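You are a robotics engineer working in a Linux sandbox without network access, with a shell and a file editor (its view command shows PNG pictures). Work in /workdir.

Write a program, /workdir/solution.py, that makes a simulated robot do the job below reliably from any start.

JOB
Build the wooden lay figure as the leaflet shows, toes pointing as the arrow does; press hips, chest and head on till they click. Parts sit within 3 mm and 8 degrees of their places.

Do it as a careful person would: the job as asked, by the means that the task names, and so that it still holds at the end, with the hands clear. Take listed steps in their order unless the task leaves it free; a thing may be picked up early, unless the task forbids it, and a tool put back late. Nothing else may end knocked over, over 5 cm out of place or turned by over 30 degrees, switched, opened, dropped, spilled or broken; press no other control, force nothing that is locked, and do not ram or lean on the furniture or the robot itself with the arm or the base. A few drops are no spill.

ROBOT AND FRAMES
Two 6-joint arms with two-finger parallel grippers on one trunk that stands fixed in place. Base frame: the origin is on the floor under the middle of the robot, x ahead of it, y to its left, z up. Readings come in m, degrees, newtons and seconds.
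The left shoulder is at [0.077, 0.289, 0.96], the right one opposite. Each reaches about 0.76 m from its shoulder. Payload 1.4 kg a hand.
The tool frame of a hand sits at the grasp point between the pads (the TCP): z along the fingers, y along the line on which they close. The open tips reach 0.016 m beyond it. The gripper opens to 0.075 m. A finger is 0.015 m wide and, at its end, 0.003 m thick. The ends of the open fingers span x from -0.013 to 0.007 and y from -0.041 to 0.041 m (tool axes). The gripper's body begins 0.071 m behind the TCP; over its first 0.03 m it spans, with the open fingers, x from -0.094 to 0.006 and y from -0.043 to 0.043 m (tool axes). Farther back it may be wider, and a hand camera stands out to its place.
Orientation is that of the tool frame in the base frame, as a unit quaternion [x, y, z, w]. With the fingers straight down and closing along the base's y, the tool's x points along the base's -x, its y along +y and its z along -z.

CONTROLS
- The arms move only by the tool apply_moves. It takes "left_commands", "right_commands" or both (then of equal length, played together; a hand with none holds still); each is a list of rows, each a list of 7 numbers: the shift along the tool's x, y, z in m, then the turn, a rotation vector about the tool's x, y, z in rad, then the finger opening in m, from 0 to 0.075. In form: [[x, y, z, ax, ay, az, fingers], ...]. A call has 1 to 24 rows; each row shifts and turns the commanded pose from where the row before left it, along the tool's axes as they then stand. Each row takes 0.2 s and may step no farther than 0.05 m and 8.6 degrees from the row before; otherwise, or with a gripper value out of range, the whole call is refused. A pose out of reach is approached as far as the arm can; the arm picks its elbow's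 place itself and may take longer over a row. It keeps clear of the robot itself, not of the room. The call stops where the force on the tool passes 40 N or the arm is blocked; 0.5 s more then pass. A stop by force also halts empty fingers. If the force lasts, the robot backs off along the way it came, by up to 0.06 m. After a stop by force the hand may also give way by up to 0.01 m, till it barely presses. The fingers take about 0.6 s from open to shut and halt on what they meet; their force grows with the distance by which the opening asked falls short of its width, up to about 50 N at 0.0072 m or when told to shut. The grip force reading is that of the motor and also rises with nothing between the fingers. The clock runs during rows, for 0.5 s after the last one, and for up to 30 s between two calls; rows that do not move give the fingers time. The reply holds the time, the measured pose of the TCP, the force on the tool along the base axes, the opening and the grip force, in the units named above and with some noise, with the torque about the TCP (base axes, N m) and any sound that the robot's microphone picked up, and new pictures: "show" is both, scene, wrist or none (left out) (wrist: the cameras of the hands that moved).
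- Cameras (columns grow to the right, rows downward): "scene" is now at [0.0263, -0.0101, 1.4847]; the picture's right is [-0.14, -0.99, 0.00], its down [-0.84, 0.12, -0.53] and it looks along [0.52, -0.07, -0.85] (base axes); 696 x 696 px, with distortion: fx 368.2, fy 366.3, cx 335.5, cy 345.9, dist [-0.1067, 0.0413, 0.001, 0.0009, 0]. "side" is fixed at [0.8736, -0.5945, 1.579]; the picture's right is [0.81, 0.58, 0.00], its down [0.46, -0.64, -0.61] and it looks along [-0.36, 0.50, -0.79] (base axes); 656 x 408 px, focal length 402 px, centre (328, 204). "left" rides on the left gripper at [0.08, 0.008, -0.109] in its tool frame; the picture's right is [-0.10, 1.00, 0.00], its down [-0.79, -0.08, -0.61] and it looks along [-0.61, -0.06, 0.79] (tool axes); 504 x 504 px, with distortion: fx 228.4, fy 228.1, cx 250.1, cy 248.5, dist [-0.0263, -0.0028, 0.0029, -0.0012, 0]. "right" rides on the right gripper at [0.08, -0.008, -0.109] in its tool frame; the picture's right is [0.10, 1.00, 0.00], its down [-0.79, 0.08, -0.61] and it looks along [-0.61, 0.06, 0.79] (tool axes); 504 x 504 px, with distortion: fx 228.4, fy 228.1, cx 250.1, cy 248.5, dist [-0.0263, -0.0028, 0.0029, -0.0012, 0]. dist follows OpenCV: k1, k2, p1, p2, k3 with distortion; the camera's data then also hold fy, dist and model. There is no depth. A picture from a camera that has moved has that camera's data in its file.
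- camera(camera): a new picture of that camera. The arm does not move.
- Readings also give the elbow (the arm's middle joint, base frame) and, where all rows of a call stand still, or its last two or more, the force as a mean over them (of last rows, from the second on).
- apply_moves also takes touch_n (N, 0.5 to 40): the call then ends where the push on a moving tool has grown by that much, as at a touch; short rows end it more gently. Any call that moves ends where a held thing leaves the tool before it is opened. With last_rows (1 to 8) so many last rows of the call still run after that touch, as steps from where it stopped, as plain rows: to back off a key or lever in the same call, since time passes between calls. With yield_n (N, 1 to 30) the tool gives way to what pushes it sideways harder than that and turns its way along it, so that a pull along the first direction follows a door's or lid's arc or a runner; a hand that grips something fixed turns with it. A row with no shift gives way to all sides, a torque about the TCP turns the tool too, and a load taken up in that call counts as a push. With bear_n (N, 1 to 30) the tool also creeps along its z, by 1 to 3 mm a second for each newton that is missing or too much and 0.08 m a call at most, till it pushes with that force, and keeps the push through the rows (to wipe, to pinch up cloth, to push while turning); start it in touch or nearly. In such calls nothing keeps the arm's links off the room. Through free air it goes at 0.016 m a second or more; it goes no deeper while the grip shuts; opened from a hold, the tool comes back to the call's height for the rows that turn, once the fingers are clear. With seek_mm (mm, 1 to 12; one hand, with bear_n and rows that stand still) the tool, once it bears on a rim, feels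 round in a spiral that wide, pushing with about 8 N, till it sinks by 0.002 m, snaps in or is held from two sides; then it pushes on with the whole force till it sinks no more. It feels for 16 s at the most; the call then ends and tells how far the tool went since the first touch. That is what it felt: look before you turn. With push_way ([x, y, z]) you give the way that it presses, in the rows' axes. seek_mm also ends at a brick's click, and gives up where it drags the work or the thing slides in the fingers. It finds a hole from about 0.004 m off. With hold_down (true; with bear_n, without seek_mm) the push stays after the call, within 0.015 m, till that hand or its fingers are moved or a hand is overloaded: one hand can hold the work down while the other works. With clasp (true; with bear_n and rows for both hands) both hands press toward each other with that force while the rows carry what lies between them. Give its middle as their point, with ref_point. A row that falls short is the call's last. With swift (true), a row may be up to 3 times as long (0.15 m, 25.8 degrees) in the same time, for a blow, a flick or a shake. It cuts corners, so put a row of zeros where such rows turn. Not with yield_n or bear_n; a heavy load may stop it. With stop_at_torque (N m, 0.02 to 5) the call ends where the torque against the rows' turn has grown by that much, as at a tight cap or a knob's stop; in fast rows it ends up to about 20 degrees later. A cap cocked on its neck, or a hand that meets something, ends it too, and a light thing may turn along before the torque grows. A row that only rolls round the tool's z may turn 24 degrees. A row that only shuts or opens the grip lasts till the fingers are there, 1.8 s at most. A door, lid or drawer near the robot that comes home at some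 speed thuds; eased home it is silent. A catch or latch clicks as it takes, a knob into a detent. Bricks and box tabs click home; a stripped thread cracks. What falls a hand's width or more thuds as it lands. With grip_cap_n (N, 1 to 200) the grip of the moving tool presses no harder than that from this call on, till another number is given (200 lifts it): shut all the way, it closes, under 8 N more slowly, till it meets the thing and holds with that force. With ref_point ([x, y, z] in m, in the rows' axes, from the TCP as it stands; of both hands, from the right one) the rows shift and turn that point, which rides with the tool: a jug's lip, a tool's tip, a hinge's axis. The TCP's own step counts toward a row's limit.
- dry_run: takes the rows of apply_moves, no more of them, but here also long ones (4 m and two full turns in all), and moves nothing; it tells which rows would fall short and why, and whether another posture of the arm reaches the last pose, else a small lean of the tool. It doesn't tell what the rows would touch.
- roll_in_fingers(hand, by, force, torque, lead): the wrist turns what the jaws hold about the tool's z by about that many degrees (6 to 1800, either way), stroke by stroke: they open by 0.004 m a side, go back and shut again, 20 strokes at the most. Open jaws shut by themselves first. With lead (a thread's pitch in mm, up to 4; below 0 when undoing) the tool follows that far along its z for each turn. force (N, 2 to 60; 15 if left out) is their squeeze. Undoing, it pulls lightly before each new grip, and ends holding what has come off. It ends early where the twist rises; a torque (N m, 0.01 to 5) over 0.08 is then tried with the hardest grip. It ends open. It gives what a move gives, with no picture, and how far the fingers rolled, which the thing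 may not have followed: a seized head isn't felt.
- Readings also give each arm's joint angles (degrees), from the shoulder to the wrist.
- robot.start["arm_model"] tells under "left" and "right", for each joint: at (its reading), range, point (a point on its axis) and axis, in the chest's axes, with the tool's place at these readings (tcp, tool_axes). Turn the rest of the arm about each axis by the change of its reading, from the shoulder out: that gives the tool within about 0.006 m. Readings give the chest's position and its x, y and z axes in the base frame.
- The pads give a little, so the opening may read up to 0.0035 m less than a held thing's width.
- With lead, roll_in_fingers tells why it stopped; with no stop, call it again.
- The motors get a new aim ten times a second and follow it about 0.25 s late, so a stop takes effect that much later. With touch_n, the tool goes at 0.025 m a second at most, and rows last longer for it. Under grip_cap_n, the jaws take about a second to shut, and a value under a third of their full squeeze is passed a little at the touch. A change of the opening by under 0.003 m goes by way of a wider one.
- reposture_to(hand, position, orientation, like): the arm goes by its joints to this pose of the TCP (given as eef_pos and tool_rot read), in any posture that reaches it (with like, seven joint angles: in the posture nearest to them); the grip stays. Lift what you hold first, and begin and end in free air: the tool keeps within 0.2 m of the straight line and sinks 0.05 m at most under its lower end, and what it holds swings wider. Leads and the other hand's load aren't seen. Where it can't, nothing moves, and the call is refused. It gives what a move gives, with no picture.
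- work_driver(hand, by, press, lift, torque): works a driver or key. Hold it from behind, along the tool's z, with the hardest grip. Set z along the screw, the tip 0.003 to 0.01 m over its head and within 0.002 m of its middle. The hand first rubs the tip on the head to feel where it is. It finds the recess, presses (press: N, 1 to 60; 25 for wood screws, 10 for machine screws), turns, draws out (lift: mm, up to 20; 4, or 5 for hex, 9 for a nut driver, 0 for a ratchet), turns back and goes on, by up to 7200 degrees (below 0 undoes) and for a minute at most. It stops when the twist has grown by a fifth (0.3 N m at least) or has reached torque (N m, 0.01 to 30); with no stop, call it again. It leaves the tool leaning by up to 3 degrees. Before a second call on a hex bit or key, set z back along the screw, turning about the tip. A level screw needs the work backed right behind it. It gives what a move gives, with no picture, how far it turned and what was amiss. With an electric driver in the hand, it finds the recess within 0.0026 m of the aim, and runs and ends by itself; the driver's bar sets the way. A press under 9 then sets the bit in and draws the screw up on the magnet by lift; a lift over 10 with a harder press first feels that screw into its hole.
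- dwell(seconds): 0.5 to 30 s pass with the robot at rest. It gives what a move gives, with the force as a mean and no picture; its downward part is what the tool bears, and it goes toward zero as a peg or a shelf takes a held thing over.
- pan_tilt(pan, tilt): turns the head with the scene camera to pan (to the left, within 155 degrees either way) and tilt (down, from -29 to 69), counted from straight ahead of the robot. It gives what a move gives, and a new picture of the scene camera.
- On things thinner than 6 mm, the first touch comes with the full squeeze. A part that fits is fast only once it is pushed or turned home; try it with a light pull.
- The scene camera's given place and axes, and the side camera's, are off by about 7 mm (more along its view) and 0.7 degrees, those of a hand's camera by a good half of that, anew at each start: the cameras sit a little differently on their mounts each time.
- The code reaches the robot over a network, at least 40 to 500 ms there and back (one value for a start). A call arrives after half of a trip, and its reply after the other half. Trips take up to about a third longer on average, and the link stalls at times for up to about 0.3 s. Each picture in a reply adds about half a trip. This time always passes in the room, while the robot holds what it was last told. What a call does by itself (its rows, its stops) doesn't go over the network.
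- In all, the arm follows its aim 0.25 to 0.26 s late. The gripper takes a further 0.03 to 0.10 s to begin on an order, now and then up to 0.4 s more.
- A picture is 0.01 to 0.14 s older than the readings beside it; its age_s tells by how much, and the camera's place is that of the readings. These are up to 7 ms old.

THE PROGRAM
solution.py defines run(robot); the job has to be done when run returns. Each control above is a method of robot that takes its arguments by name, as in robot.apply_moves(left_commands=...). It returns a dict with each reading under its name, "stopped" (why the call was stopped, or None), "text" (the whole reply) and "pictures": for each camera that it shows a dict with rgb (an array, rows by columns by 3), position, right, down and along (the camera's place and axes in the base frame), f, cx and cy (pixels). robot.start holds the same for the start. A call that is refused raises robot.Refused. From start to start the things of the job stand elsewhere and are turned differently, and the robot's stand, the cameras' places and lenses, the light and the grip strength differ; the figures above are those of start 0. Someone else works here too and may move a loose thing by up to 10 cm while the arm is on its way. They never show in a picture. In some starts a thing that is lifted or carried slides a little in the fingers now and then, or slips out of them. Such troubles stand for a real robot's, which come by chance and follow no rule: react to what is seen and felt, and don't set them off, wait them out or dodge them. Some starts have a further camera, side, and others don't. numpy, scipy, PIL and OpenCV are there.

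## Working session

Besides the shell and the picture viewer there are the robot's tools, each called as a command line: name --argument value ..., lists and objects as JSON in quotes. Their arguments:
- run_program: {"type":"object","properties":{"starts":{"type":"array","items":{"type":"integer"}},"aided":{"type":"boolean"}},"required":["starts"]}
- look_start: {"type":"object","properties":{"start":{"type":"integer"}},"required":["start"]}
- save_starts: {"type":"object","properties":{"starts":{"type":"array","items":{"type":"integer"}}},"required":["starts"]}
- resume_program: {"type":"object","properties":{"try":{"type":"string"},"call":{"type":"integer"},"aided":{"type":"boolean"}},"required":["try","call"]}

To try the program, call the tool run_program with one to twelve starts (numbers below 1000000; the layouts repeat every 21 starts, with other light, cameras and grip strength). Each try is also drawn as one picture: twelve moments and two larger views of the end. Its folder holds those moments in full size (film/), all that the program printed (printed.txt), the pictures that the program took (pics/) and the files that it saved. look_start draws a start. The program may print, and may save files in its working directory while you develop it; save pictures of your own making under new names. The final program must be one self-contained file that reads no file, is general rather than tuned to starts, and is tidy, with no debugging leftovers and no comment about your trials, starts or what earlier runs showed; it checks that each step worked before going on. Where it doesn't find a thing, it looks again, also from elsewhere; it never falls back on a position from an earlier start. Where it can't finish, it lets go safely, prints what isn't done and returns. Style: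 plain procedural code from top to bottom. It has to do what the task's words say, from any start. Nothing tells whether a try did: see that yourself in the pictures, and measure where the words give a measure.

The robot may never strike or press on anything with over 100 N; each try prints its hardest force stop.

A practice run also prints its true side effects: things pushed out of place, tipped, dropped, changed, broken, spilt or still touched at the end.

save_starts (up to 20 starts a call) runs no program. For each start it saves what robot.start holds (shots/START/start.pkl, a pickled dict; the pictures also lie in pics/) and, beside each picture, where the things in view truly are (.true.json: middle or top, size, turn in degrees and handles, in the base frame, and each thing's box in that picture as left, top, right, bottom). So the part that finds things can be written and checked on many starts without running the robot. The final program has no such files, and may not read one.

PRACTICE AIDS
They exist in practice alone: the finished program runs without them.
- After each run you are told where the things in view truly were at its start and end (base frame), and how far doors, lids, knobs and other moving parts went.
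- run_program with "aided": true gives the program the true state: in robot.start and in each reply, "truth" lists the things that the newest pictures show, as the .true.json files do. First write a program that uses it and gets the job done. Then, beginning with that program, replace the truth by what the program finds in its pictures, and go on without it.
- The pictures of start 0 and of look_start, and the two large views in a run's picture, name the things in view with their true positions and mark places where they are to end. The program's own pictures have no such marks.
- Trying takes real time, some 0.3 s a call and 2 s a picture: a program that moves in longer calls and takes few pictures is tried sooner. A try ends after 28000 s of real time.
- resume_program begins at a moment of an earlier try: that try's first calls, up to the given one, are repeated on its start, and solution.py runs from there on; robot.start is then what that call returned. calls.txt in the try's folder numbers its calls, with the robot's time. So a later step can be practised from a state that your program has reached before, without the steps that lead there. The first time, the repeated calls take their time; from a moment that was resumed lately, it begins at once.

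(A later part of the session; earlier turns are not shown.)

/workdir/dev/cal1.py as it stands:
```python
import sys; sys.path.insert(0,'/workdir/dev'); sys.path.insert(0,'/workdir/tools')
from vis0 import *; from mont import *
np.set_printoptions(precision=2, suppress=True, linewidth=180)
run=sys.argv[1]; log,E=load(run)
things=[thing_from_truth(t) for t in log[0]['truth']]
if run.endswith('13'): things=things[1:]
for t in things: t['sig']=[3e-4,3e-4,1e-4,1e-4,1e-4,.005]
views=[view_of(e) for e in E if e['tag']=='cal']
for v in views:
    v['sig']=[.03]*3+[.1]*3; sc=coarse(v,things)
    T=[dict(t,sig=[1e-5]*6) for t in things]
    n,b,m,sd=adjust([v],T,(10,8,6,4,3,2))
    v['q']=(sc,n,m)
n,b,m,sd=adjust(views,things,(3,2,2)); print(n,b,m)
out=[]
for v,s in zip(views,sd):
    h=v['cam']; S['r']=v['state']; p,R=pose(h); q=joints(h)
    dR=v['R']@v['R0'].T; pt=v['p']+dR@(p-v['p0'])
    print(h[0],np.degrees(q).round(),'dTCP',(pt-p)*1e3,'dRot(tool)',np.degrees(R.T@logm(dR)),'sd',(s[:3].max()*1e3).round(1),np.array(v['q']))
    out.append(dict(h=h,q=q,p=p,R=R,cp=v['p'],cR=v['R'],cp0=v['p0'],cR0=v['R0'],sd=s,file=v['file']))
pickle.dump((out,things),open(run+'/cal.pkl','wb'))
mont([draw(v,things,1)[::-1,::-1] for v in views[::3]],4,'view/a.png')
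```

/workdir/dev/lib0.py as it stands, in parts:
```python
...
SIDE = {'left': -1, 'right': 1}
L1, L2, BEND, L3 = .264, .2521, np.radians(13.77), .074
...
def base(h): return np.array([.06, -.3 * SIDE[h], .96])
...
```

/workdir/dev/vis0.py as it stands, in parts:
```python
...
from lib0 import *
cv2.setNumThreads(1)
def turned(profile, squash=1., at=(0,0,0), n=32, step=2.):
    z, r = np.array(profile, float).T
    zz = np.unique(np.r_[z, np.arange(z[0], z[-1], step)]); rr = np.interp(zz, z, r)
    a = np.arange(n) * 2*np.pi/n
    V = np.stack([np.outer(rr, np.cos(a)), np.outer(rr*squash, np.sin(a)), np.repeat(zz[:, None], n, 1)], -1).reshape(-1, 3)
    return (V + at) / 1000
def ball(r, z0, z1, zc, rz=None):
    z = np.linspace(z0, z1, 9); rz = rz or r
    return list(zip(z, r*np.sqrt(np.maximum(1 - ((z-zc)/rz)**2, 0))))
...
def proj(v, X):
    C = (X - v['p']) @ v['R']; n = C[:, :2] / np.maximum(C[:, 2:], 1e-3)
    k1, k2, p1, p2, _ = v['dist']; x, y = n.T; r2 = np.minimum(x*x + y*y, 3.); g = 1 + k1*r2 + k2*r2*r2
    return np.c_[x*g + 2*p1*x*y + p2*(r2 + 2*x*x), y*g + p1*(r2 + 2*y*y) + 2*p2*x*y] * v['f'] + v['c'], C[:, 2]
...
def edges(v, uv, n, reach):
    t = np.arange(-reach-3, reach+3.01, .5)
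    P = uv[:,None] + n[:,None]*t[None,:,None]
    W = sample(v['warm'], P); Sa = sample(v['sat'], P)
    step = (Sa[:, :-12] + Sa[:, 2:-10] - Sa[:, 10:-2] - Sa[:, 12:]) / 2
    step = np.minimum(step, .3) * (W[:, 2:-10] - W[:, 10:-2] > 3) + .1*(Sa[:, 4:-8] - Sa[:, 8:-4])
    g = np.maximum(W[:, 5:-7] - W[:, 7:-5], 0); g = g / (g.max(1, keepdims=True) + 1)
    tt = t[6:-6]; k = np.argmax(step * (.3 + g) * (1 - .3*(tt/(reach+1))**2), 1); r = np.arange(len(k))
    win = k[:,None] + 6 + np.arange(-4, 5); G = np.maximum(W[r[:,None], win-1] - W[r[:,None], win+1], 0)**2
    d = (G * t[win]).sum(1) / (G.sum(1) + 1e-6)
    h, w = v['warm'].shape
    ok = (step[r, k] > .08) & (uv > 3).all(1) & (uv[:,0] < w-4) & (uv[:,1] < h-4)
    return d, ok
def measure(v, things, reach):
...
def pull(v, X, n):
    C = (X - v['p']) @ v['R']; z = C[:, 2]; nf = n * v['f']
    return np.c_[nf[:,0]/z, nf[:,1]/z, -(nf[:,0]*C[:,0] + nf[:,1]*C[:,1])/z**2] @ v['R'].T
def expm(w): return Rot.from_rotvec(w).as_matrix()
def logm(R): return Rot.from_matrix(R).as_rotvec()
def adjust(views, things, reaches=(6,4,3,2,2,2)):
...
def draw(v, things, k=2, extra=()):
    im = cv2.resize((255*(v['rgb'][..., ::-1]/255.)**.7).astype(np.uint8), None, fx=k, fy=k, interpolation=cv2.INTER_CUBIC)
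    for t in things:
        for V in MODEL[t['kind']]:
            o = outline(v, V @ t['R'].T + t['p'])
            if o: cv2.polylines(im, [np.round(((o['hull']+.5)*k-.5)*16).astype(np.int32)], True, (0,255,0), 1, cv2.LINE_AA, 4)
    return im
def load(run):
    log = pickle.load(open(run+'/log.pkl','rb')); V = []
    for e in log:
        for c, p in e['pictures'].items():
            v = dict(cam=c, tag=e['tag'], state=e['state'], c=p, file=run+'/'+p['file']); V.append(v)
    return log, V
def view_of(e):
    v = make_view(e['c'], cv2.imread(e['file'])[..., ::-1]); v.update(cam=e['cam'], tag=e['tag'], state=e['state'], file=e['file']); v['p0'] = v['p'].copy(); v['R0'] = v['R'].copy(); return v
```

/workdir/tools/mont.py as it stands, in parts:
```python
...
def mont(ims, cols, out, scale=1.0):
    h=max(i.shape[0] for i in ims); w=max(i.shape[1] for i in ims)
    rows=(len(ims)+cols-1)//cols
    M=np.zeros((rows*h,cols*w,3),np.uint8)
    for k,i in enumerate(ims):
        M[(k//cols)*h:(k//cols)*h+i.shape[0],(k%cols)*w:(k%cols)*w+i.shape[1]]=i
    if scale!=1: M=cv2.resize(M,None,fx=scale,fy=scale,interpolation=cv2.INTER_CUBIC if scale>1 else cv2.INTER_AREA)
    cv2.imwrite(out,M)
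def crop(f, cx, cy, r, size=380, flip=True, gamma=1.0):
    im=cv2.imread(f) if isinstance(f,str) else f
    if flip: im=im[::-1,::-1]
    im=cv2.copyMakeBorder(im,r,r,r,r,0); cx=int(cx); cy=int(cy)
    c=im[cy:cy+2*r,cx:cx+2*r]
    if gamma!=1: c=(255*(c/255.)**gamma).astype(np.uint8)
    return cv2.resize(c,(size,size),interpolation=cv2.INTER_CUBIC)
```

View /workdir/view/a.png

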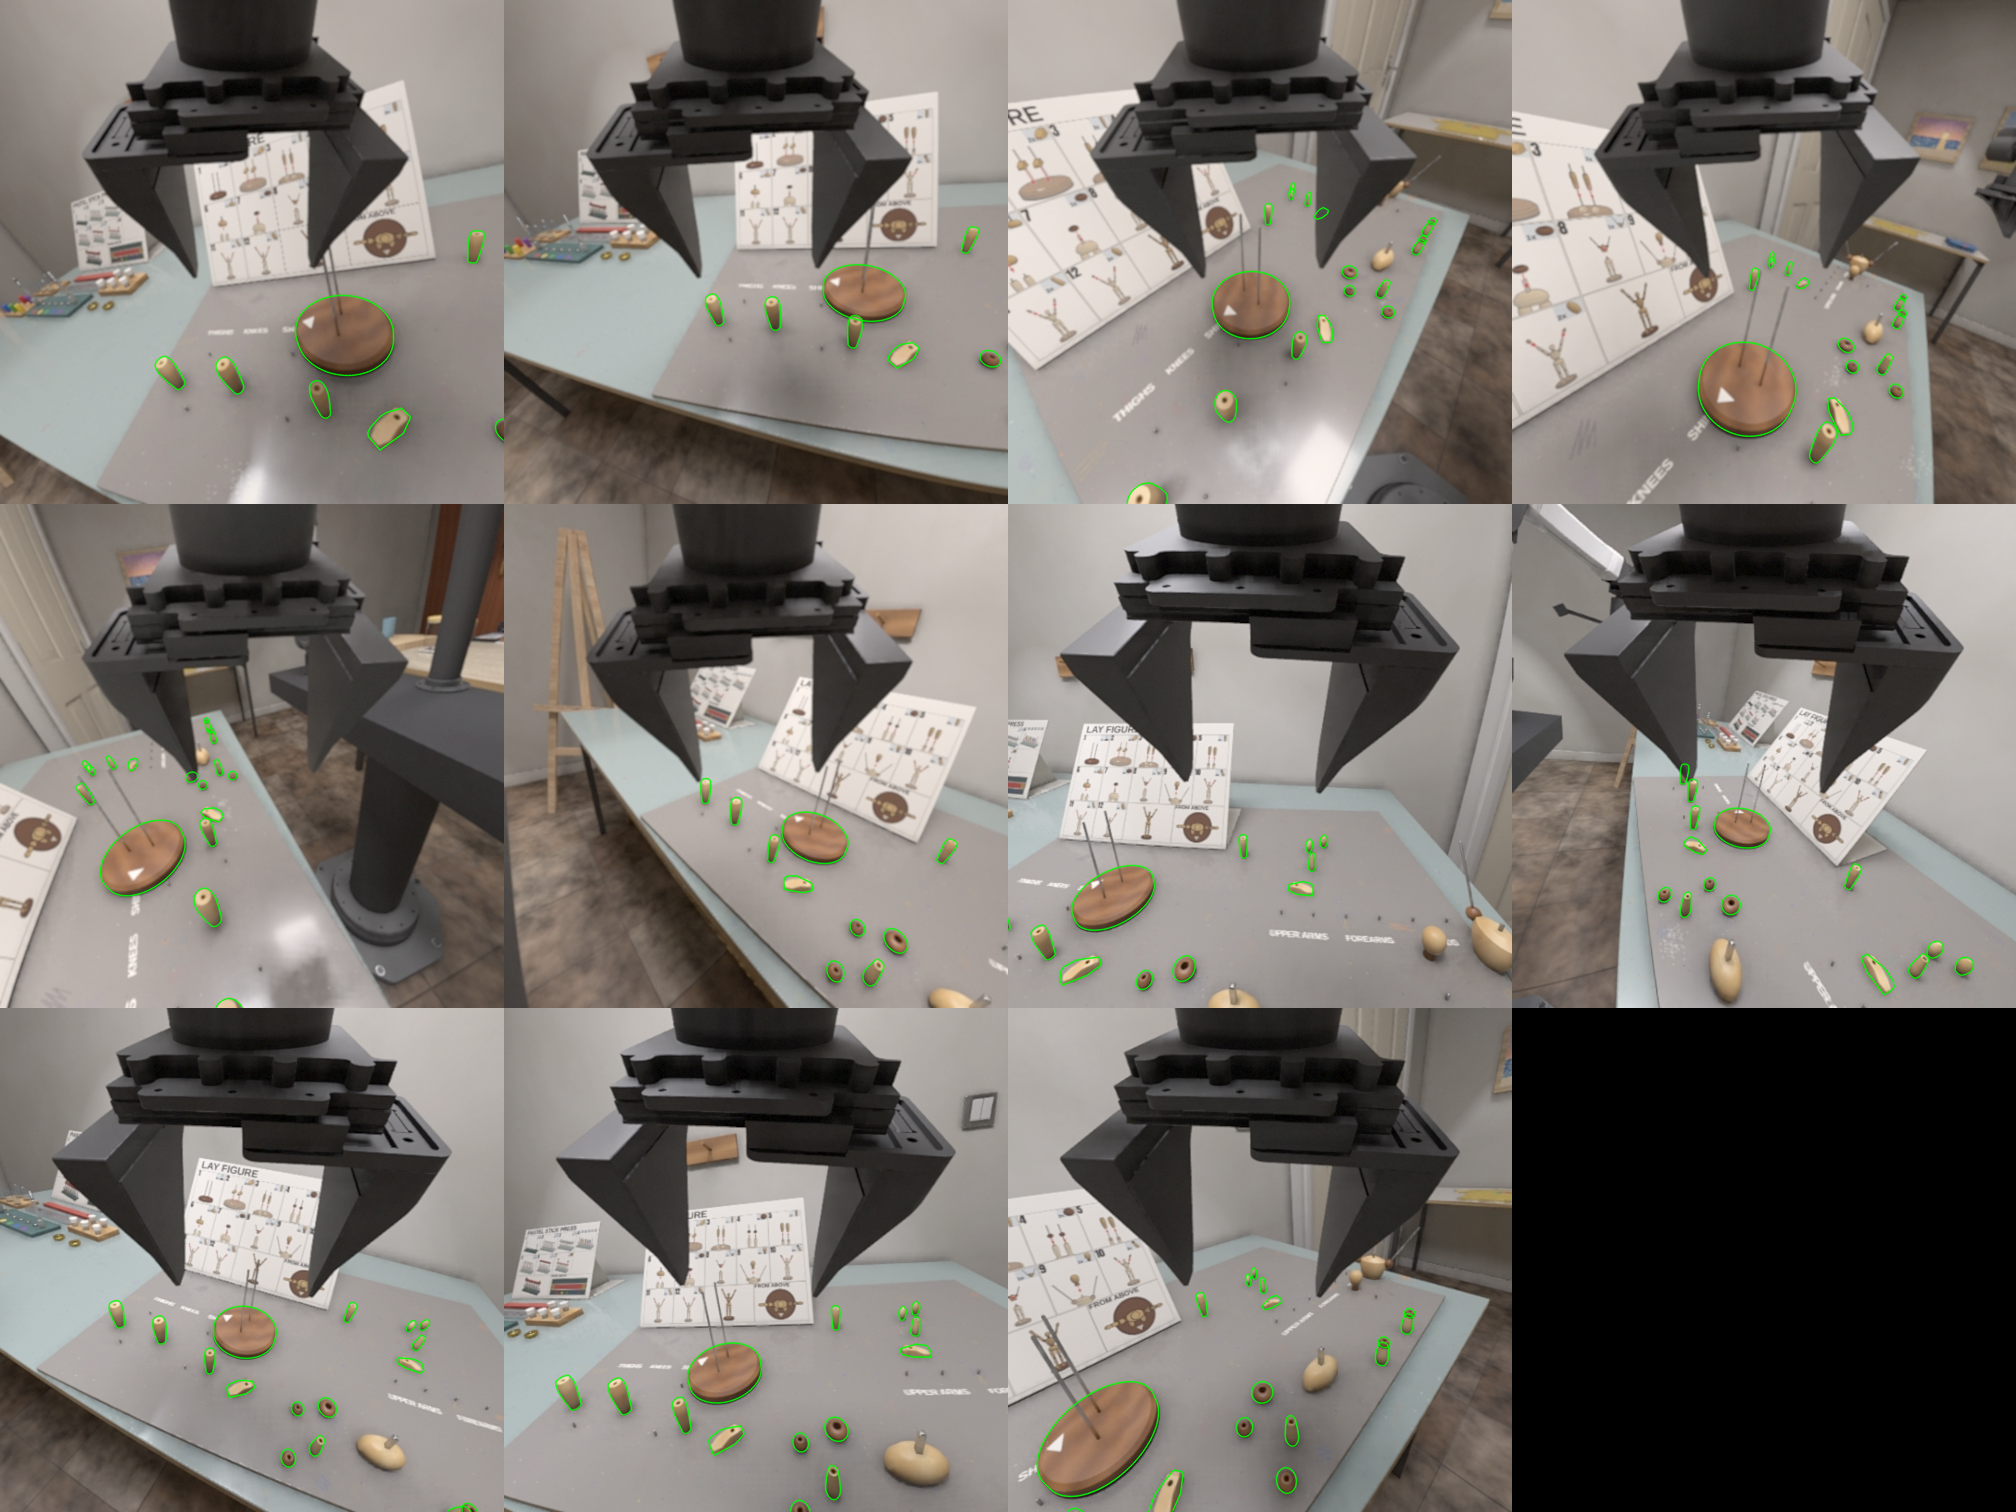

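```bash
cd /workdir; sed -i 's/    return d, ok$/    return d + BIAS, ok/; s/^cv2.setNumThreads(1)/cv2.setNumThreads(1); BIAS = .5/' dev/vis0.py; export OMP_NUM_THREADS=1 OPENBLAS_NUM_THREADS=1; for r in 0 4 13; do python3 dev/cal1.py runs/004_start$r | head -1; done
cat > dev/cal2.py <<'E'
import sys; sys.path.insert(0,'/workdir/dev')
from vis0 import *
np.set_printoptions(precision=2, suppress=True, linewidth=200)
def frames(h,q):
    out=[]; R=Rot.from_euler('z',q[0]).as_matrix(); p=base(h); out.append((p,R,2))
    p=p+R@[.02,0,0]; R=R@expm([0,q[1],0]); out.append((p,R,1))
    p=p+R@[0,0,L1]; R=R@expm([0,q[2],0]); out.append((p,R,1))
    p=p+R@[-.06,0,.2449]; R=R@expm([0,q[3],0]); out.append((p,R,1))
    p=p+R@[0,0,L3]; R=R@expm([q[4],0,0]); out.append((p,R,0))
    R=R@expm([0,0,q[5]]); out.append((p,R,2))
    return out
def torques(F):
    p5,R5,_=F[5]
    ms=[(1,(F[1][0]+F[2][0])/2,1.2),(2,(F[2][0]+F[3][0])/2,.9),(3,(F[3][0]+F[4][0])/2,.45),(4,p5+R5@[0,0,.02],.35),(5,p5+R5@[0.0,0,.08],.5)]
    return [sum(np.cross(c-F[j][0],[0,0,-9.8*m]) for k,c,m in ms if k>=j) for j in range(6)]
def cols(o,terms):
    F=frames(o['h'],o['q']); T=torques(F); C=[]; sg=[]; nm=[]; x=o['cp0']
    def tw(p,w,s,n): C.append(np.r_[np.cross(w,x-p),w]); sg.append(s); nm.append(n)
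    def tr(w,s,n): C.append(np.r_[w,0,0,0]); sg.append(s); nm.append(n)
    for k in range(3): tw(x,o['R'][:,k],.008,f'cr{k}'); tr(o['R'][:,k],.003,f'ct{k}')
    for j,(p,R,a) in enumerate(F):
        if 'off' in terms: tw(p,R[:,a],.04,f'off{j}')
        if 'sag' in terms and j>0: tw(p,R[:,a]*(T[j]@R[:,a]),.01,f'sag{j}')
        if 'gain' in terms: tw(p,R[:,a]*o['q'][j],.02,f'gain{j}')
        if 'sin' in terms: tw(p,R[:,a]*np.sin(o['q'][j]),.01,f'sin{j}'); tw(p,R[:,a]*np.cos(o['q'][j]),.01,f'cos{j}')
        if 'geo' in terms:
            for k in range(3):
                tr(R[:,k],.002,f't{j}{k}')
                if k!=a: tw(p,R[:,k],.01,f'r{j}{k}')
        if 'play' in terms and j>0: tw(p,R[:,a]*np.tanh(T[j]@R[:,a]/.02),.005,f'play{j}')
    return np.array(C).T,np.array(sg),nm
def fit(O,terms,verbose=False):
    A=[];y=[]
    for o in O:
        C,sg,nm=cols(o,terms); A.append(C); y.append(np.r_[o['cp']-o['cp0'],logm(o['cR']@o['cR0'].T)])
    A=np.array(A); y=np.array(y); w=np.array([1/.001]*3+[1/.003]*3)
    def solve(k):
        M=(A[k]*w[:,None]).reshape(-1,A.shape[2])*sg; return np.linalg.solve(M.T@M+np.eye(len(sg)),M.T@(y[k]*w).ravel())*sg
    loo=np.array([y[i]-A[i]@solve(np.arange(len(O))!=i) for i in range(len(O))])
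    x=solve(np.arange(len(O)))
    print('   ',terms,'LOO mm',np.sqrt((loo[:,:3]**2).mean(0))*1e3,'deg',np.degrees(np.sqrt((loo[:,3:]**2).mean(0))))
    if verbose: print('       ',{n:round(float(v*(1e3 if n[0]=='t' or n[:2]=='ct' else 57.3)),2) for n,v in zip(nm,x)})
    return loo
if __name__=='__main__':
  for run in sys.argv[1:]:
    out,_=pickle.load(open(run+'/cal.pkl','rb'))
    for h in SIDE:
        O=[o for o in out if o['h']==h and o['sd'][:3].max()<.0025]; print(run,h,len(O))
        for terms in (['off'],['off','sag'],['off','gain'],['off','geo'],['off','sag','play'],['off','sag','sin'],['off','sag','geo'],['off','sag','geo','gain','play','sin']): fit(O,terms,terms==['off','sag','play'])
E
python3 dev/cal2.py runs/004_start0 runs/004_start4 runs/004_start13
```

```text
11902 -0.1234637643688335 0.30656586543757675
10752 -0.07697166045146936 0.2817066198076794
8498 -0.10217584579703715 0.2675876274982835
runs/004_start0 left 16
    ['off'] LOO mm [1.52 1.61 2.45] deg [0.16 0.11 0.15]
    ['off', 'sag'] LOO mm [1.5  1.58 1.96] deg [0.17 0.24 0.16]
    ['off', 'gain'] LOO mm [1.49 1.47 1.88] deg [0.19 0.25 0.2 ]
    ['off', 'geo'] LOO mm [0.83 1.33 1.42] deg [0.15 0.13 0.14]
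    ['off', 'sag', 'play'] LOO mm [1.5  1.58 1.97] deg [0.16 0.25 0.15]
        {'cr0': -0.37, 'ct0': 1.73, 'cr1': 0.74, 'ct1': 0.84, 'cr2': 0.09, 'ct2': -3.58, 'off0': 0.28, 'off1': 2.09, 'sag1': -0.06, 'play1': 0.03, 'off2': -1.38, 'sag2': 0.02, 'play2': -0.02, 'off3': 2.34, 'sag3': 0.11, 'play3': 0.03, 'off4': -0.01, 'sag4': -0.59, 'play4': 0.09, 'off5': 3.37, 'sag5': -0.0, 'play5': -0.0}
    ['off', 'sag', 'sin'] LOO mm [1.37 1.54 1.98] deg [0.19 0.25 0.17]
    ['off', 'sag', 'geo'] LOO mm [0.83 1.34 1.45] deg [0.16 0.15 0.14]
    ['off', 'sag', 'geo', 'gain', 'play', 'sin'] LOO mm [0.85 1.17 1.46] deg [0.14 0.18 0.2 ]
runs/004_start0 right 16
    ['off'] LOO mm [2.81 3.42 2.96] deg [0.36 0.35 0.15]
    ['off', 'sag'] LOO mm [2.87 3.53 1.9 ] deg [0.37 0.36 0.14]
    ['off', 'gain'] LOO mm [2.01 2.29 2.22] deg [0.36 0.33 0.33]
    ['off', 'geo'] LOO mm [1.74 3.65 1.76] deg [0.37 0.34 0.15]
    ['off', 'sag', 'play'] LOO mm [2.86 3.51 1.91] deg [0.39 0.36 0.14]
        {'cr0': 0.12, 'ct0': -6.05, 'cr1': 0.18, 'ct1': -4.26, 'cr2': 0.29, 'ct2': 4.04, 'off0': 0.48, 'off1': -2.02, 'sag1': 0.15, 'play1': -0.03, 'off2': 5.0, 'sag2': -0.72, 'play2': 0.08, 'off3': -2.77, 'sag3': 1.1, 'play3': -0.05, 'off4': 0.36, 'sag4': 0.14, 'play4': 0.05, 'off5': 1.08, 'sag5': 0.0, 'play5': 0.0}
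    ['off', 'sag', 'sin'] LOO mm [1.99 2.36 2.04] deg [0.36 0.34 0.34]
    ['off', 'sag', 'geo'] LOO mm [1.79 3.72 1.63] deg [0.38 0.29 0.15]
    ['off', 'sag', 'geo', 'gain', 'play', 'sin'] LOO mm [1.36 2.44 1.61] deg [0.36 0.3  0.4 ]
runs/004_start4 left 16
    ['off'] LOO mm [1.88 2.41 2.51] deg [0.24 0.29 0.18]
    ['off', 'sag'] LOO mm [1.84 2.4  2.16] deg [0.27 0.37 0.18]
    ['off', 'gain'] LOO mm [1.75 2.13 2.01] deg [0.26 0.39 0.24]
    ['off', 'geo'] LOO mm [1.37 2.27 1.41] deg [0.22 0.31 0.18]
    ['off', 'sag', 'play'] LOO mm [1.84 2.39 2.17] deg [0.3  0.37 0.2 ]
        {'cr0': 0.11, 'ct0': -2.12, 'cr1': 0.26, 'ct1': -1.88, 'cr2': 0.13, 'ct2': 4.51, 'off0': 0.93, 'off1': 2.1, 'sag1': -0.04, 'play1': 0.03, 'off2': -1.97, 'sag2': 0.11, 'play2': -0.03, 'off3': 2.49, 'sag3': 0.09, 'play3': 0.06, 'off4': 1.24, 'sag4': -0.61, 'play4': -0.0, 'off5': 0.78, 'sag5': 0.0, 'play5': 0.0}
    ['off', 'sag', 'sin'] LOO mm [1.63 2.31 2.06] deg [0.28 0.38 0.18]
    ['off', 'sag', 'geo'] LOO mm [1.38 2.28 1.43] deg [0.25 0.3  0.18]
    ['off', 'sag', 'geo', 'gain', 'play', 'sin'] LOO mm [1.37 1.91 1.25] deg [0.28 0.33 0.2 ]
runs/004_start4 right 16
    ['off'] LOO mm [2.28 1.44 1.16] deg [0.35 0.36 0.13]
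    ['off', 'sag'] LOO mm [2.31 1.56 1.07] deg [0.36 0.33 0.13]
    ['off', 'gain'] LOO mm [1.69 1.21 1.03] deg [0.31 0.35 0.15]
    ['off', 'geo'] LOO mm [1.83 1.37 1.03] deg [0.38 0.37 0.11]
    ['off', 'sag', 'play'] LOO mm [2.31 1.56 1.06] deg [0.37 0.33 0.13]
        {'cr0': -0.23, 'ct0': 2.31, 'cr1': -0.09, 'ct1': 0.15, 'cr2': 0.07, 'ct2': 1.12, 'off0': -1.45, 'off1': -1.16, 'sag1': 0.04, 'play1': -0.02, 'off2': 2.38, 'sag2': -0.19, 'play2': 0.04, 'off3': -1.33, 'sag3': 0.77, 'play3': -0.02, 'off4': -3.36, 'sag4': -0.13, 'play4': -0.02, 'off5': 1.38, 'sag5': 0.0, 'play5': 0.0}
    ['off', 'sag', 'sin'] LOO mm [1.6  1.27 1.  ] deg [0.31 0.36 0.16]
    ['off', 'sag', 'geo'] LOO mm [1.71 1.49 1.04] deg [0.4  0.35 0.1 ]
    ['off', 'sag', 'geo', 'gain', 'play', 'sin'] LOO mm [1.41 1.4  1.01] deg [0.37 0.39 0.18]
runs/004_start13 left 16
    ['off'] LOO mm [3.28 2.93 4.49] deg [0.24 0.46 0.16]
    ['off', 'sag'] LOO mm [3.08 2.99 3.6 ] deg [0.28 0.62 0.18]
    ['off', 'gain'] LOO mm [3.12 2.7  3.49] deg [0.32 0.6  0.27]
    ['off', 'geo'] LOO mm [2.61 2.61 2.05] deg [0.22 0.44 0.2 ]
    ['off', 'sag', 'play'] LOO mm [3.07 2.99 3.61] deg [0.28 0.62 0.18]
        {'cr0': 0.25, 'ct0': -7.66, 'cr1': 0.64, 'ct1': 2.39, 'cr2': -0.21, 'ct2': -1.17, 'off0': 0.31, 'off1': 3.65, 'sag1': -0.09, 'play1': 0.06, 'off2': -5.0, 'sag2': 0.5, 'play2': -0.08, 'off3': 4.64, 'sag3': -0.02, 'play3': 0.08, 'off4': -1.04, 'sag4': -1.12, 'play4': 0.03, 'off5': -1.0, 'sag5': -0.0, 'play5': -0.0}
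    ['off', 'sag', 'sin'] LOO mm [2.98 3.   3.2 ] deg [0.3  0.64 0.23]
    ['off', 'sag', 'geo'] LOO mm [2.51 2.65 1.95] deg [0.25 0.42 0.19]
    ['off', 'sag', 'geo', 'gain', 'play', 'sin'] LOO mm [2.47 2.41 1.52] deg [0.22 0.47 0.24]
runs/004_start13 right 16
    ['off'] LOO mm [1.52 2.35 1.51] deg [0.25 0.33 0.16]
    ['off', 'sag'] LOO mm [1.52 2.31 1.42] deg [0.27 0.24 0.17]
    ['off', 'gain'] LOO mm [1.64 2.18 1.4 ] deg [0.25 0.24 0.21]
    ['off', 'geo'] LOO mm [1.66 2.5  1.6 ] deg [0.26 0.35 0.14]
    ['off', 'sag', 'play'] LOO mm [1.52 2.31 1.42] deg [0.27 0.23 0.19]
        {'cr0': 0.1, 'ct0': -2.87, 'cr1': -0.04, 'ct1': -4.25, 'cr2': 0.18, 'ct2': 8.89, 'off0': -0.54, 'off1': 1.23, 'sag1': -0.03, 'play1': 0.02, 'off2': -1.94, 'sag2': 0.23, 'play2': -0.03, 'off3': 1.72, 'sag3': 0.51, 'play3': 0.03, 'off4': -0.7, 'sag4': -0.01, 'play4': -0.09, 'off5': -1.58, 'sag5': 0.0, 'play5': 0.0}
    ['off', 'sag', 'sin'] LOO mm [1.67 2.14 1.39] deg [0.24 0.2  0.2 ]
    ['off', 'sag', 'geo'] LOO mm [1.64 2.46 1.57] deg [0.29 0.24 0.15]
    ['off', 'sag', 'geo', 'gain', 'play', 'sin'] LOO mm [1.82 2.23 1.53] deg [0.28 0.19 0.23]/workdir/dev/vis0.py:134: UserWarning: Optimal rotation is not uniquely or poorly defined for the given sets of vectors.
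  if ok.sum() >= 3: R = Rot.align_vectors(E[ok], D[m[ok]])[0].as_matrix()
```

```bash
cd /workdir; cat > dev/cal3.py <<'E'
import sys; sys.path.insert(0,'/workdir/dev')
from cal2 import *
def prep(run):
    out,things=pickle.load(open(run+'/cal.pkl','rb')); log,E=load(run); E={e['file']:e for e in E}
    for o in out:
        v=view_of(E[o['file']]); v['p']=o['cp']; v['R']=o['cR']; J=[];D=[];I=[]
        for i,X,n,d,uv in measure(v,things,2):
            G=pull(v,X,n); u=(uv-v['c']); r2=((u/v['f'])**2).sum(1); un=(u*n).sum(1)
            T=np.zeros((len(d),3*len(things)+1)); T[:,3*i:3*i+3]=G; T[:,-1]=1
            w=np.sqrt(1/(1+(d/.5)**2)/max(1,len(d)/12))
            J.append(np.c_[-G,-np.cross(X-v['p'],G),un,un*r2,n,T]*w[:,None]); D.append(d*w)
        o['J']=np.vstack(J); o['d']=np.concatenate(D)
    return out,len(things)
def fit3(O,nt,terms,intr,verbose=False):
    Hs=[];gs=[];Ms=[];ys=[];As=[]
    for o in O:
        C,sg,nm=cols(o,terms); y0=np.r_[o['cp']-o['cp0'],logm(o['cR']@o['cR0'].T)]
        M=np.c_[o['J'][:,:6]@C,o['J'][:,6:]]; y=o['d']+o['J'][:,:6]@y0; Ms.append(M); ys.append(y); As.append((C,y0))
        Hs.append(M.T@M/.3**2); gs.append(M.T@y/.3**2)
    s=np.r_[sg,np.array([.02,.02,3,3])*(1 if intr else 1e-6),[3e-4]*(3*nt),.3]; H=sum(Hs)+np.diag(1/s**2); g=sum(gs); x=np.linalg.solve(H,g); res=[]; px=[]
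    for o,Hi,gi,M,y in zip(O,Hs,gs,Ms,ys):
        xi=np.linalg.solve(H-Hi,g-gi); r=y-M@xi; Jp=o['J'][:,:6]
        e=np.linalg.solve(Jp.T@Jp/.09+np.diag(1/np.array([.003]*3+[.004]*3)**2),Jp.T@r/.09)
        res.append(np.r_[e[:3]+np.cross(e[3:],o['p']-o['cp0']),e[3:]]); px.append(np.sqrt(np.mean((Jp@e)**2)))
    res=np.array(res)
    print('   ',terms,intr,'LOO TCP mm',np.sqrt((res[:,:3]**2).mean(0))*1e3,'deg',np.degrees(np.sqrt((res[:,3:]**2).mean(0))),'px %.2f'%np.mean(px),'intr',x[len(sg):len(sg)+4]*[100,100,1,1])
    if verbose: print('       ',{n:round(float(v*(1e3 if n[0]=='t' or n[:2]=='ct' else 57.3)),2) for n,v in zip(nm,x)})
    return res
if __name__=='__main__':
  for run in sys.argv[1:]:
    out,nt=prep(run)
    for h in SIDE:
        O=[o for o in out if o['h']==h]; print(run,h,len(O))
        for terms,intr in ((['off'],0),(['off'],1),(['off','sag'],0),(['off','geo'],0),(['off','sag','geo'],0),(['off','sag','geo'],1),(['off','sag','geo','gain','play','sin'],1)): r=fit3(O,nt,terms,intr)
        if run.endswith('0'):
            for o,e in zip(O,r): print('      ',np.degrees(o['q']).round(),e[:3]*1e3,np.degrees(e[3:]))
E
export OMP_NUM_THREADS=1 OPENBLAS_NUM_THREADS=1; python3 dev/cal3.py runs/004_start0 runs/004_start4 runs/004_start13
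```

```text
runs/004_start0 left 16
    ['off'] 0 LOO TCP mm [0.92 1.13 1.09] deg [0.22 0.15 0.16] px 0.37 intr [ 0. -0. -0. -0.]
    ['off'] 1 LOO TCP mm [0.81 1.23 1.08] deg [0.21 0.15 0.16] px 0.37 intr [ 0.09 -0.59 -0.28  0.38]
    ['off', 'sag'] 0 LOO TCP mm [1.27 1.07 0.91] deg [0.18 0.23 0.16] px 0.40 intr [ 0. -0. -0.  0.]
    ['off', 'geo'] 0 LOO TCP mm [0.9  1.24 0.83] deg [0.26 0.23 0.16] px 0.39 intr [ 0. -0. -0. -0.]
    ['off', 'sag', 'geo'] 0 LOO TCP mm [0.92 1.21 0.82] deg [0.26 0.24 0.17] px 0.43 intr [ 0. -0. -0. -0.]
    ['off', 'sag', 'geo'] 1 LOO TCP mm [1.1  1.22 1.06] deg [0.27 0.24 0.17] px 0.44 intr [ 0.49 -0.36 -0.19  0.17]
    ['off', 'sag', 'geo', 'gain', 'play', 'sin'] 1 LOO TCP mm [1.05 1.18 1.19] deg [0.27 0.2  0.23] px 0.41 intr [ 0.43  0.2  -0.73 -1.33]
       [-35.  42.  55.  79. -29. -57.] [0.78 0.59 0.85] [-0.11 -0.12 -0.21]
       [-22.  15.  83.  78.  -7. -85.] [-0.24  0.87 -0.63] [-0.37 -0.03  0.5 ]
       [-42.   9.  89.  62. -26. -66.] [1.62 0.5  0.51] [-0.01  0.11  0.05]
       [-30.  10. 101.  58. -20. -52.] [ 0.28 -1.24 -1.21] [-0.03 -0.14 -0.22]
       [-24.  44.  51.  62.   8.  -1.] [-0.09 -1.55 -0.62] [ 0.17 -0.11 -0.06]
       [-20.  43.  45.  70.   6.  -9.] [-0.09 -1.32 -1.16] [-0.01  0.1  -0.14]
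       [-21.  36.  62.  70.   6.  17.] [ 0.47  1.32 -0.47] [-0.06  0.02  0.08]
       [-11.  28.  55.  76.  22.  29.] [-0.67  0.64  2.14] [-0.01 -0.2   0.11]
       [-18.  44.  42.  72.   6.  26.] [0.25 1.75 0.28] [-0.22 -0.02  0.07]
       [-12.  47.  45.  70.  29.  28.] [ 0.07 -0.1  -0.52] [ 0.02 -0.33 -0.04]
       [-12.  40.  58.  69.  10.  56.] [-1.54 -1.14 -0.53] [-0.12 -0.25 -0.08]
       [14. 14. 98. 66. 36. 71.] [-0.3   0.69  1.23] [-0.23 -0.06  0.3 ]
       [-11.   8. 101.  62.  22.  88.] [-0.93  0.19 -1.56] [ 0.1  -0.12 -0.1 ]
       [ -9. -18. 109.  58.  24.  40.] [-0.7  -2.3   1.47] [ 0.79 -0.41 -0.21]
       [-13.  21.  85.  45.  -2.   3.] [0.05 1.67 1.62] [-0.27  0.23  0.47]
       [ -56.   18.   80.   77.  -29. -110.] [-3.14 -0.39 -1.93] [ 0.36 -0.35 -0.34]
runs/004_start0 right 16
    ['off'] 0 LOO TCP mm [1.22 1.52 1.25] deg [0.25 0.25 0.19] px 0.44 intr [ 0. -0. -0. -0.]
    ['off'] 1 LOO TCP mm [1.34 1.6  1.62] deg [0.28 0.29 0.19] px 0.46 intr [ 0.63 -0.03 -0.56  0.48]
    ['off', 'sag'] 0 LOO TCP mm [1.22 1.08 0.87] deg [0.23 0.26 0.15] px 0.39 intr [ 0. -0. -0. -0.]
    ['off', 'geo'] 0 LOO TCP mm [1.12 1.29 1.09] deg [0.22 0.17 0.19] px 0.48 intr [ 0. -0.  0. -0.]
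    ['off', 'sag', 'geo'] 0 LOO TCP mm [1.04 1.34 1.09] deg [0.24 0.17 0.17] px 0.49 intr [ 0. -0.  0. -0.]
    ['off', 'sag', 'geo'] 1 LOO TCP mm [1.03 1.56 1.12] deg [0.27 0.17 0.17] px 0.50 intr [ 0.27  0.04  0.22 -0.67]
    ['off', 'sag', 'geo', 'gain', 'play', 'sin'] 1 LOO TCP mm [0.64 1.42 0.85] deg [0.21 0.16 0.21] px 0.50 intr [-0.47 -0.38 -0.2  -0.34]
       [ 50.  24.  77.  63.   2. -13.] [-1.43  0.83 -0.57] [-0.36  0.11 -0.05]
       [ 27.   5. 108.  46.  13.   6.] [ 0.23 -0.4  -0.86] [0.02 0.11 0.12]
       [12. -0. 97. 49.  1.  8.] [-0.21  1.03 -0.07] [-0.22 -0.06  0.31]
       [-12.   9. 100.  62.  -4.  -9.] [-0.22 -0.94 -0.24] [-0.   -0.19  0.24]
       [  0.  -4. 112.  42. -22. -21.] [ 0.41 -0.32 -0.07] [0.28 0.12 0.02]
       [ 10.  -1. 103.  50. -20. -48.] [-0.4   0.05  0.05] [-0.04 -0.17 -0.31]
       [ -8.  11.  86.  80.  -7. -83.] [ 0.97 -0.58  1.02] [ 0.07  0.05 -0.27]
       [-10.  -0.  96.  80. -20. -84.] [0.42 1.92 0.14] [-0.    0.2   0.36]
       [48. 31. 54. 80. 15. 28.] [0.48 2.86 0.46] [ 0.14 -0.29 -0.04]
       [55.  7. 91. 54. 22. 56.] [-0.31  1.61 -0.6 ] [-0.37 -0.17 -0.14]
       [48.  6. 99. 66. 24. 52.] [ 0.7   1.25 -0.87] [-0.08 -0.06 -0.33]
       [ 37.   7. 100.  40.   9.  30.] [0.63 0.83 1.12] [-0.29  0.16 -0.04]
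       [ 16.  10. 106.  30.  14.  37.] [-0.99 -0.78  0.44] [ 0.34 -0.14  0.16]
       [-0. 22. 86. 63.  4. 34.] [-0.85 -3.28 -1.38] [ 0.23 -0.27 -0.18]
       [39. 22. 83. 64. 27. 80.] [-0.14  0.48 -0.41] [ 0.09 -0.05  0.05]
       [37. 30. 74. 74. 35. 96.] [ 0.17 -0.92  2.1 ] [0.17 0.18 0.14]
runs/004_start4 left 16
    ['off'] 0 LOO TCP mm [1.25 1.73 0.92] deg [0.24 0.25 0.17] px 0.50 intr [ 0. -0. -0. -0.]
    ['off'] 1 LOO TCP mm [1.09 1.74 1.01] deg [0.22 0.27 0.17] px 0.52 intr [ 0.07 -0.09 -0.73 -1.72]
    ['off', 'sag'] 0 LOO TCP mm [1.62 1.91 0.83] deg [0.23 0.36 0.18] px 0.53 intr [ 0. -0. -0. -0.]
    ['off', 'geo'] 0 LOO TCP mm [0.81 2.24 0.94] deg [0.28 0.3  0.21] px 0.65 intr [ 0. -0. -0. -0.]
    ['off', 'sag', 'geo'] 0 LOO TCP mm [1.12 2.01 0.94] deg [0.26 0.32 0.21] px 0.71 intr [ 0. -0. -0. -0.]
    ['off', 'sag', 'geo'] 1 LOO TCP mm [1.32 2.06 1.12] deg [0.27 0.34 0.23] px 0.74 intr [ 0.16 -0.26  0.06 -1.5 ]
    ['off', 'sag', 'geo', 'gain', 'play', 'sin'] 1 LOO TCP mm [0.96 1.62 0.99] deg [0.28 0.21 0.23] px 0.61 intr [ 0.25  0.34 -0.42 -2.33]
runs/004_start4 right 16
    ['off'] 0 LOO TCP mm [1.21 1.05 0.65] deg [0.16 0.25 0.12] px 0.38 intr [-0.  0. -0.  0.]
    ['off'] 1 LOO TCP mm [1.25 0.93 0.72] deg [0.13 0.27 0.11] px 0.39 intr [ 0.35 -0.08 -0.51  2.44]
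    ['off', 'sag'] 0 LOO TCP mm [1.28 1.   0.75] deg [0.17 0.26 0.12] px 0.37 intr [-0.  0. -0.  0.]
    ['off', 'geo'] 0 LOO TCP mm [1.33 1.3  0.82] deg [0.16 0.22 0.16] px 0.55 intr [-0.  0. -0.  0.]
    ['off', 'sag', 'geo'] 0 LOO TCP mm [1.48 1.34 0.86] deg [0.21 0.25 0.15] px 0.55 intr [-0.  0. -0.  0.]
    ['off', 'sag', 'geo'] 1 LOO TCP mm [1.65 1.25 0.94] deg [0.16 0.26 0.15] px 0.57 intr [ 0.55 -0.11 -0.68  3.09]
    ['off', 'sag', 'geo', 'gain', 'play', 'sin'] 1 LOO TCP mm [1.34 1.44 0.77] deg [0.16 0.27 0.23] px 0.68 intr [ 0.65 -0.15 -0.83  3.35]
runs/004_start13 left 16
    ['off'] 0 LOO TCP mm [1.76 1.75 1.53] deg [0.22 0.25 0.18] px 0.78 intr [ 0. -0. -0. -0.]
    ['off'] 1 LOO TCP mm [1.6  1.87 1.88] deg [0.21 0.24 0.17] px 0.80 intr [-0.13 -0.15 -0.24 -3.4 ]
    ['off', 'sag'] 0 LOO TCP mm [2.52 2.45 1.58] deg [0.29 0.46 0.21] px 0.82 intr [ 0. -0. -0. -0.]
    ['off', 'geo'] 0 LOO TCP mm [1.78 2.5  1.99] deg [0.29 0.33 0.33] px 0.90 intr [ 0. -0.  0. -0.]
    ['off', 'sag', 'geo'] 0 LOO TCP mm [1.71 2.44 1.87] deg [0.28 0.38 0.32] px 0.91 intr [ 0. -0.  0. -0.]
    ['off', 'sag', 'geo'] 1 LOO TCP mm [1.83 2.13 2.18] deg [0.23 0.42 0.33] px 0.95 intr [ 1.13 -0.08  0.64  1.71]
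    ['off', 'sag', 'geo', 'gain', 'play', 'sin'] 1 LOO TCP mm [1.47 2.03 2.93] deg [0.21 0.42 0.34] px 1.11 intr [ 0.97  0.59  0.06 -0.26]
runs/004_start13 right 16
    ['off'] 0 LOO TCP mm [1.32 1.17 1.12] deg [0.14 0.24 0.11] px 0.51 intr [ 0. -0.  0.  0.]
    ['off'] 1 LOO TCP mm [1.35 1.05 1.37] deg [0.13 0.29 0.15] px 0.53 intr [ 0.71 -0.28  0.78  1.47]
    ['off', 'sag'] 0 LOO TCP mm [1.38 1.2  1.  ] deg [0.17 0.21 0.11] px 0.54 intr [ 0. -0.  0.  0.]
    ['off', 'geo'] 0 LOO TCP mm [1.37 1.53 1.31] deg [0.13 0.21 0.18] px 0.76 intr [ 0. -0.  0.  0.]
    ['off', 'sag', 'geo'] 0 LOO TCP mm [1.46 1.59 1.36] deg [0.13 0.26 0.18] px 0.79 intr [ 0. -0.  0.  0.]
    ['off', 'sag', 'geo'] 1 LOO TCP mm [1.88 1.42 1.6 ] deg [0.18 0.32 0.27] px 0.80 intr [ 1.77 -0.1   0.55  3.69]
    ['off', 'sag', 'geo', 'gain', 'play', 'sin'] 1 LOO TCP mm [1.32 1.32 1.25] deg [0.17 0.22 0.2 ] px 0.63 intr [ 0.6   0.32 -0.   -0.68]
```

```bash
cd /workdir; cat > /tmp/a.py <<'E'
import sys; sys.path.insert(0,'/workdir/dev'); sys.path.insert(0,'/workdir/tools')
from cal3 import *; from mont import *
run='runs/004_start0'
out,nt=prep(run)
cal={}
for h in SIDE:
    O=[o for o in out if o['h']==h]; H=0; g=0
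    for o in O:
        C,sg,nm=cols(o,['off']); y0=np.r_[o['cp']-o['cp0'],logm(o['cR']@o['cR0'].T)]
        M=o['J'][:,:6]@C; y=o['d']+o['J'][:,:6]@y0; H=H+M.T@M/.09; g=g+M.T@y/.09
    x=np.linalg.solve(H+np.diag(1/sg**2),g); print(h,dict(zip(nm,x.round(4).tolist())))
    cal[h]=dict(off=x[6:],cr=x[0:6:2],ct=x[1:6:2])
pickle.dump(cal,open('dev/cal0.pkl','wb'))
log,E=load(run); E={e['file']:e for e in E}
ims=[]
for name,P,r in (('hips',(.44,-.19,.76),.045),('head',(.548,-.439,.76),.035),('chest',(.554,-.518,.8),.12)):
    L=[]
    for o in out:
        v=view_of(E[o['file']]); v['p']=o['cp']; v['R']=o['cR']; uv,z=proj(v,np.array([P]))
        if z[0]>0 and 20<uv[0,0]<484 and 20<uv[0,1]<235: L.append((z[0],v,uv[0]))
    L.sort(key=lambda a:a[0])
    for z,v,uv in L[:5]:
        im=v['rgb'][...,::-1].copy(); rr=int(r*228/z); print(name,v['file'],z,uv,rr)
        ims.append(crop(im,503-uv[0],503-uv[1],rr,300,gamma=.7))
mont(ims,5,'view/a.png')
E
python3 /tmp/a.py
```

```text
left {'cr0': -0.0063, 'ct0': 0.0022, 'cr1': 0.0142, 'ct1': -0.0011, 'cr2': -0.0148, 'ct2': -0.0035, 'off0': 0.0076, 'off1': 0.0232, 'off2': -0.0146, 'off3': 0.0353, 'off4': 0.0036, 'off5': 0.0758}
right {'cr0': 0.0033, 'ct0': -0.0052, 'cr1': 0.0024, 'ct1': -0.001, 'cr2': 0.0327, 'ct2': 0.0028, 'off0': 0.0005, 'off1': -0.0036, 'off2': 0.015, 'off3': -0.0378, 'off4': -0.0038, 'off5': -0.0149}
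hips runs/004_start0/p034_right_cal.png 0.21229725655590945 [343.19  67.23] 48
hips runs/004_start0/p032_right_cal.png 0.21477333253480285 [82.13 51.92] 47
hips runs/004_start0/p026_right_cal.png 0.23917416713288556 [288.79  38.25] 42
hips runs/004_start0/p025_right_cal.png 0.2508792510581677 [266.71  61.97] 40
hips runs/004_start0/p036_right_cal.png 0.26418443806122066 [199.86 113.25] 38
head runs/004_start0/p027_right_cal.png 0.2865549832161809 [139.61  81.22] 27
head runs/004_start0/p023_right_cal.png 0.28964723348377464 [68.66 67.27] 27
head runs/004_start0/p022_right_cal.png 0.30835584312297226 [ 65.14 117.42] 25
head runs/004_start0/p033_right_cal.png 0.317625667617764 [ 93.24 167.57] 25
head runs/004_start0/p034_right_cal.png 0.3738859428316989 [205.98 231.31] 21
chest runs/004_start0/p033_right_cal.png 0.3342128563515871 [ 56.92 209.57] 81
chest runs/004_start0/p031_right_cal.png 0.48876772596036744 [ 77.14 212.75] 55
```

View /workdir/view/a.png

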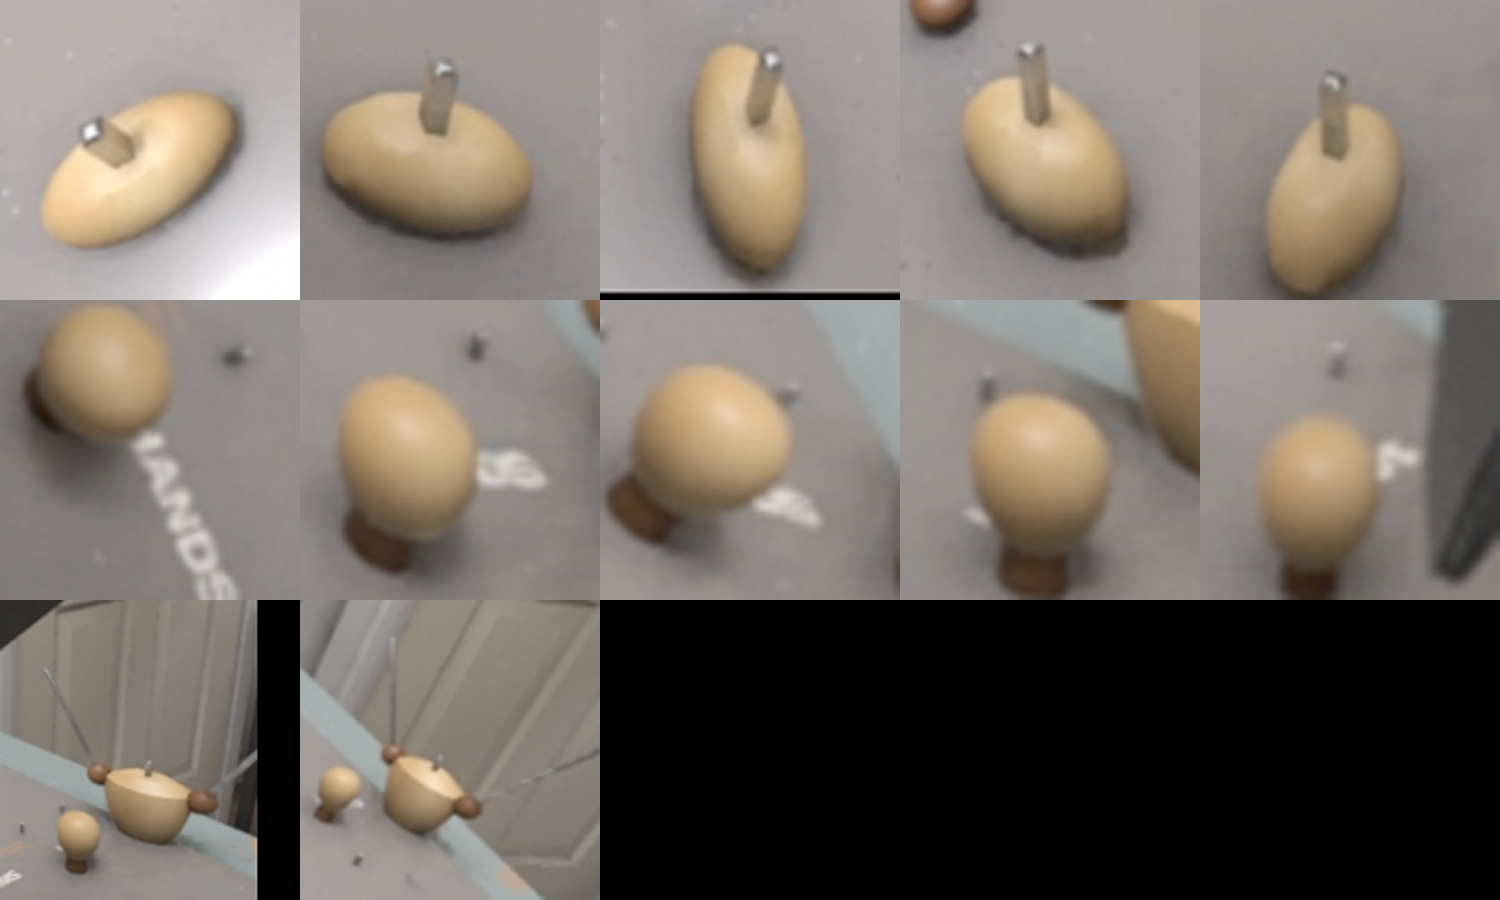

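```bash
cd /workdir; cat > /tmp/a.py <<'E'
import sys; sys.path.insert(0,'/workdir/dev'); sys.path.insert(0,'/workdir/tools')
from cal3 import *; from mont import *
run='runs/004_start0'
out,things=pickle.load(open(run+'/cal.pkl','rb')); log,E=load(run); E={e['file']:e for e in E}
views=[]
for o in out:
    if o['h']=='right':
        v=view_of(E[o['file']]); v['p']=v['p0']=o['cp']; v['R']=v['R0']=o['cR']; v['sig']=[1e-5]*6; views.append(v)
MODEL['hips']=[turned([(0,20),(5,25),(12,28),(19,24),(24,16),(27,6)],.58)]
MODEL['head']=[turned([(10,6),(14,9),(22,12),(31,13),(38,11.5),(43,7),(45,2)]),turned([(0,7),(10,6)])]
MODEL['chest']=[turned([(0,18),(15,25),(30,29),(42,30),(48,8)],.6),turned(ball(8,-8,8,0),at=(35,0,44)),turned(ball(8,-8,8,0),at=(-35,0,44))]
T=[dict(kind='hips',p=np.array([.44,-.19,.739]),R=rot(UP,80)),dict(kind='head',p=np.array([.548,-.439,.739]),R=np.eye(3)),dict(kind='chest',p=np.array([.54,-.51,.739]),R=rot(UP,20))]
for t in T: t['sig']=[.02,.02,1e-4,1e-4,1e-4,1 if t['kind']!='head' else .01]
print(adjust(views,T,(10,10,8,8,6,6,4,3,2,2))[:3])
for t in T: print(t['kind'],t['p']*1e3,np.degrees(logm(t['R'])))
ims=[]
for t,r in zip(T,(.045,.035,.07)):
    L=[]
    for v in views:
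        uv,z=proj(v,np.array([t['p']+[0,0,.025]]))
        if z[0]>0 and 20<uv[0,0]<484 and 20<uv[0,1]<235: L.append((z[0],v,uv[0]))
    L.sort(key=lambda a:a[0])
    for z,v,uv in L[:4]:
        ims.append(crop(draw(v,T,4),(503-uv[0])*4,(503-uv[1])*4,int(4*r*228/z),300))
mont(ims,4,'view/a.png')
E
python3 /tmp/a.py
```

```text
(1608, np.float64(0.6579703520449488), np.float64(0.7517988962961532))
hips [ 440.81 -185.63  739.02] [-0.    0.   94.12]
head [ 539.52 -421.59  739.08] [ 0.    0.   -0.02]
chest [ 541.37 -495.71  738.96] [-0.    0.   14.65]
```

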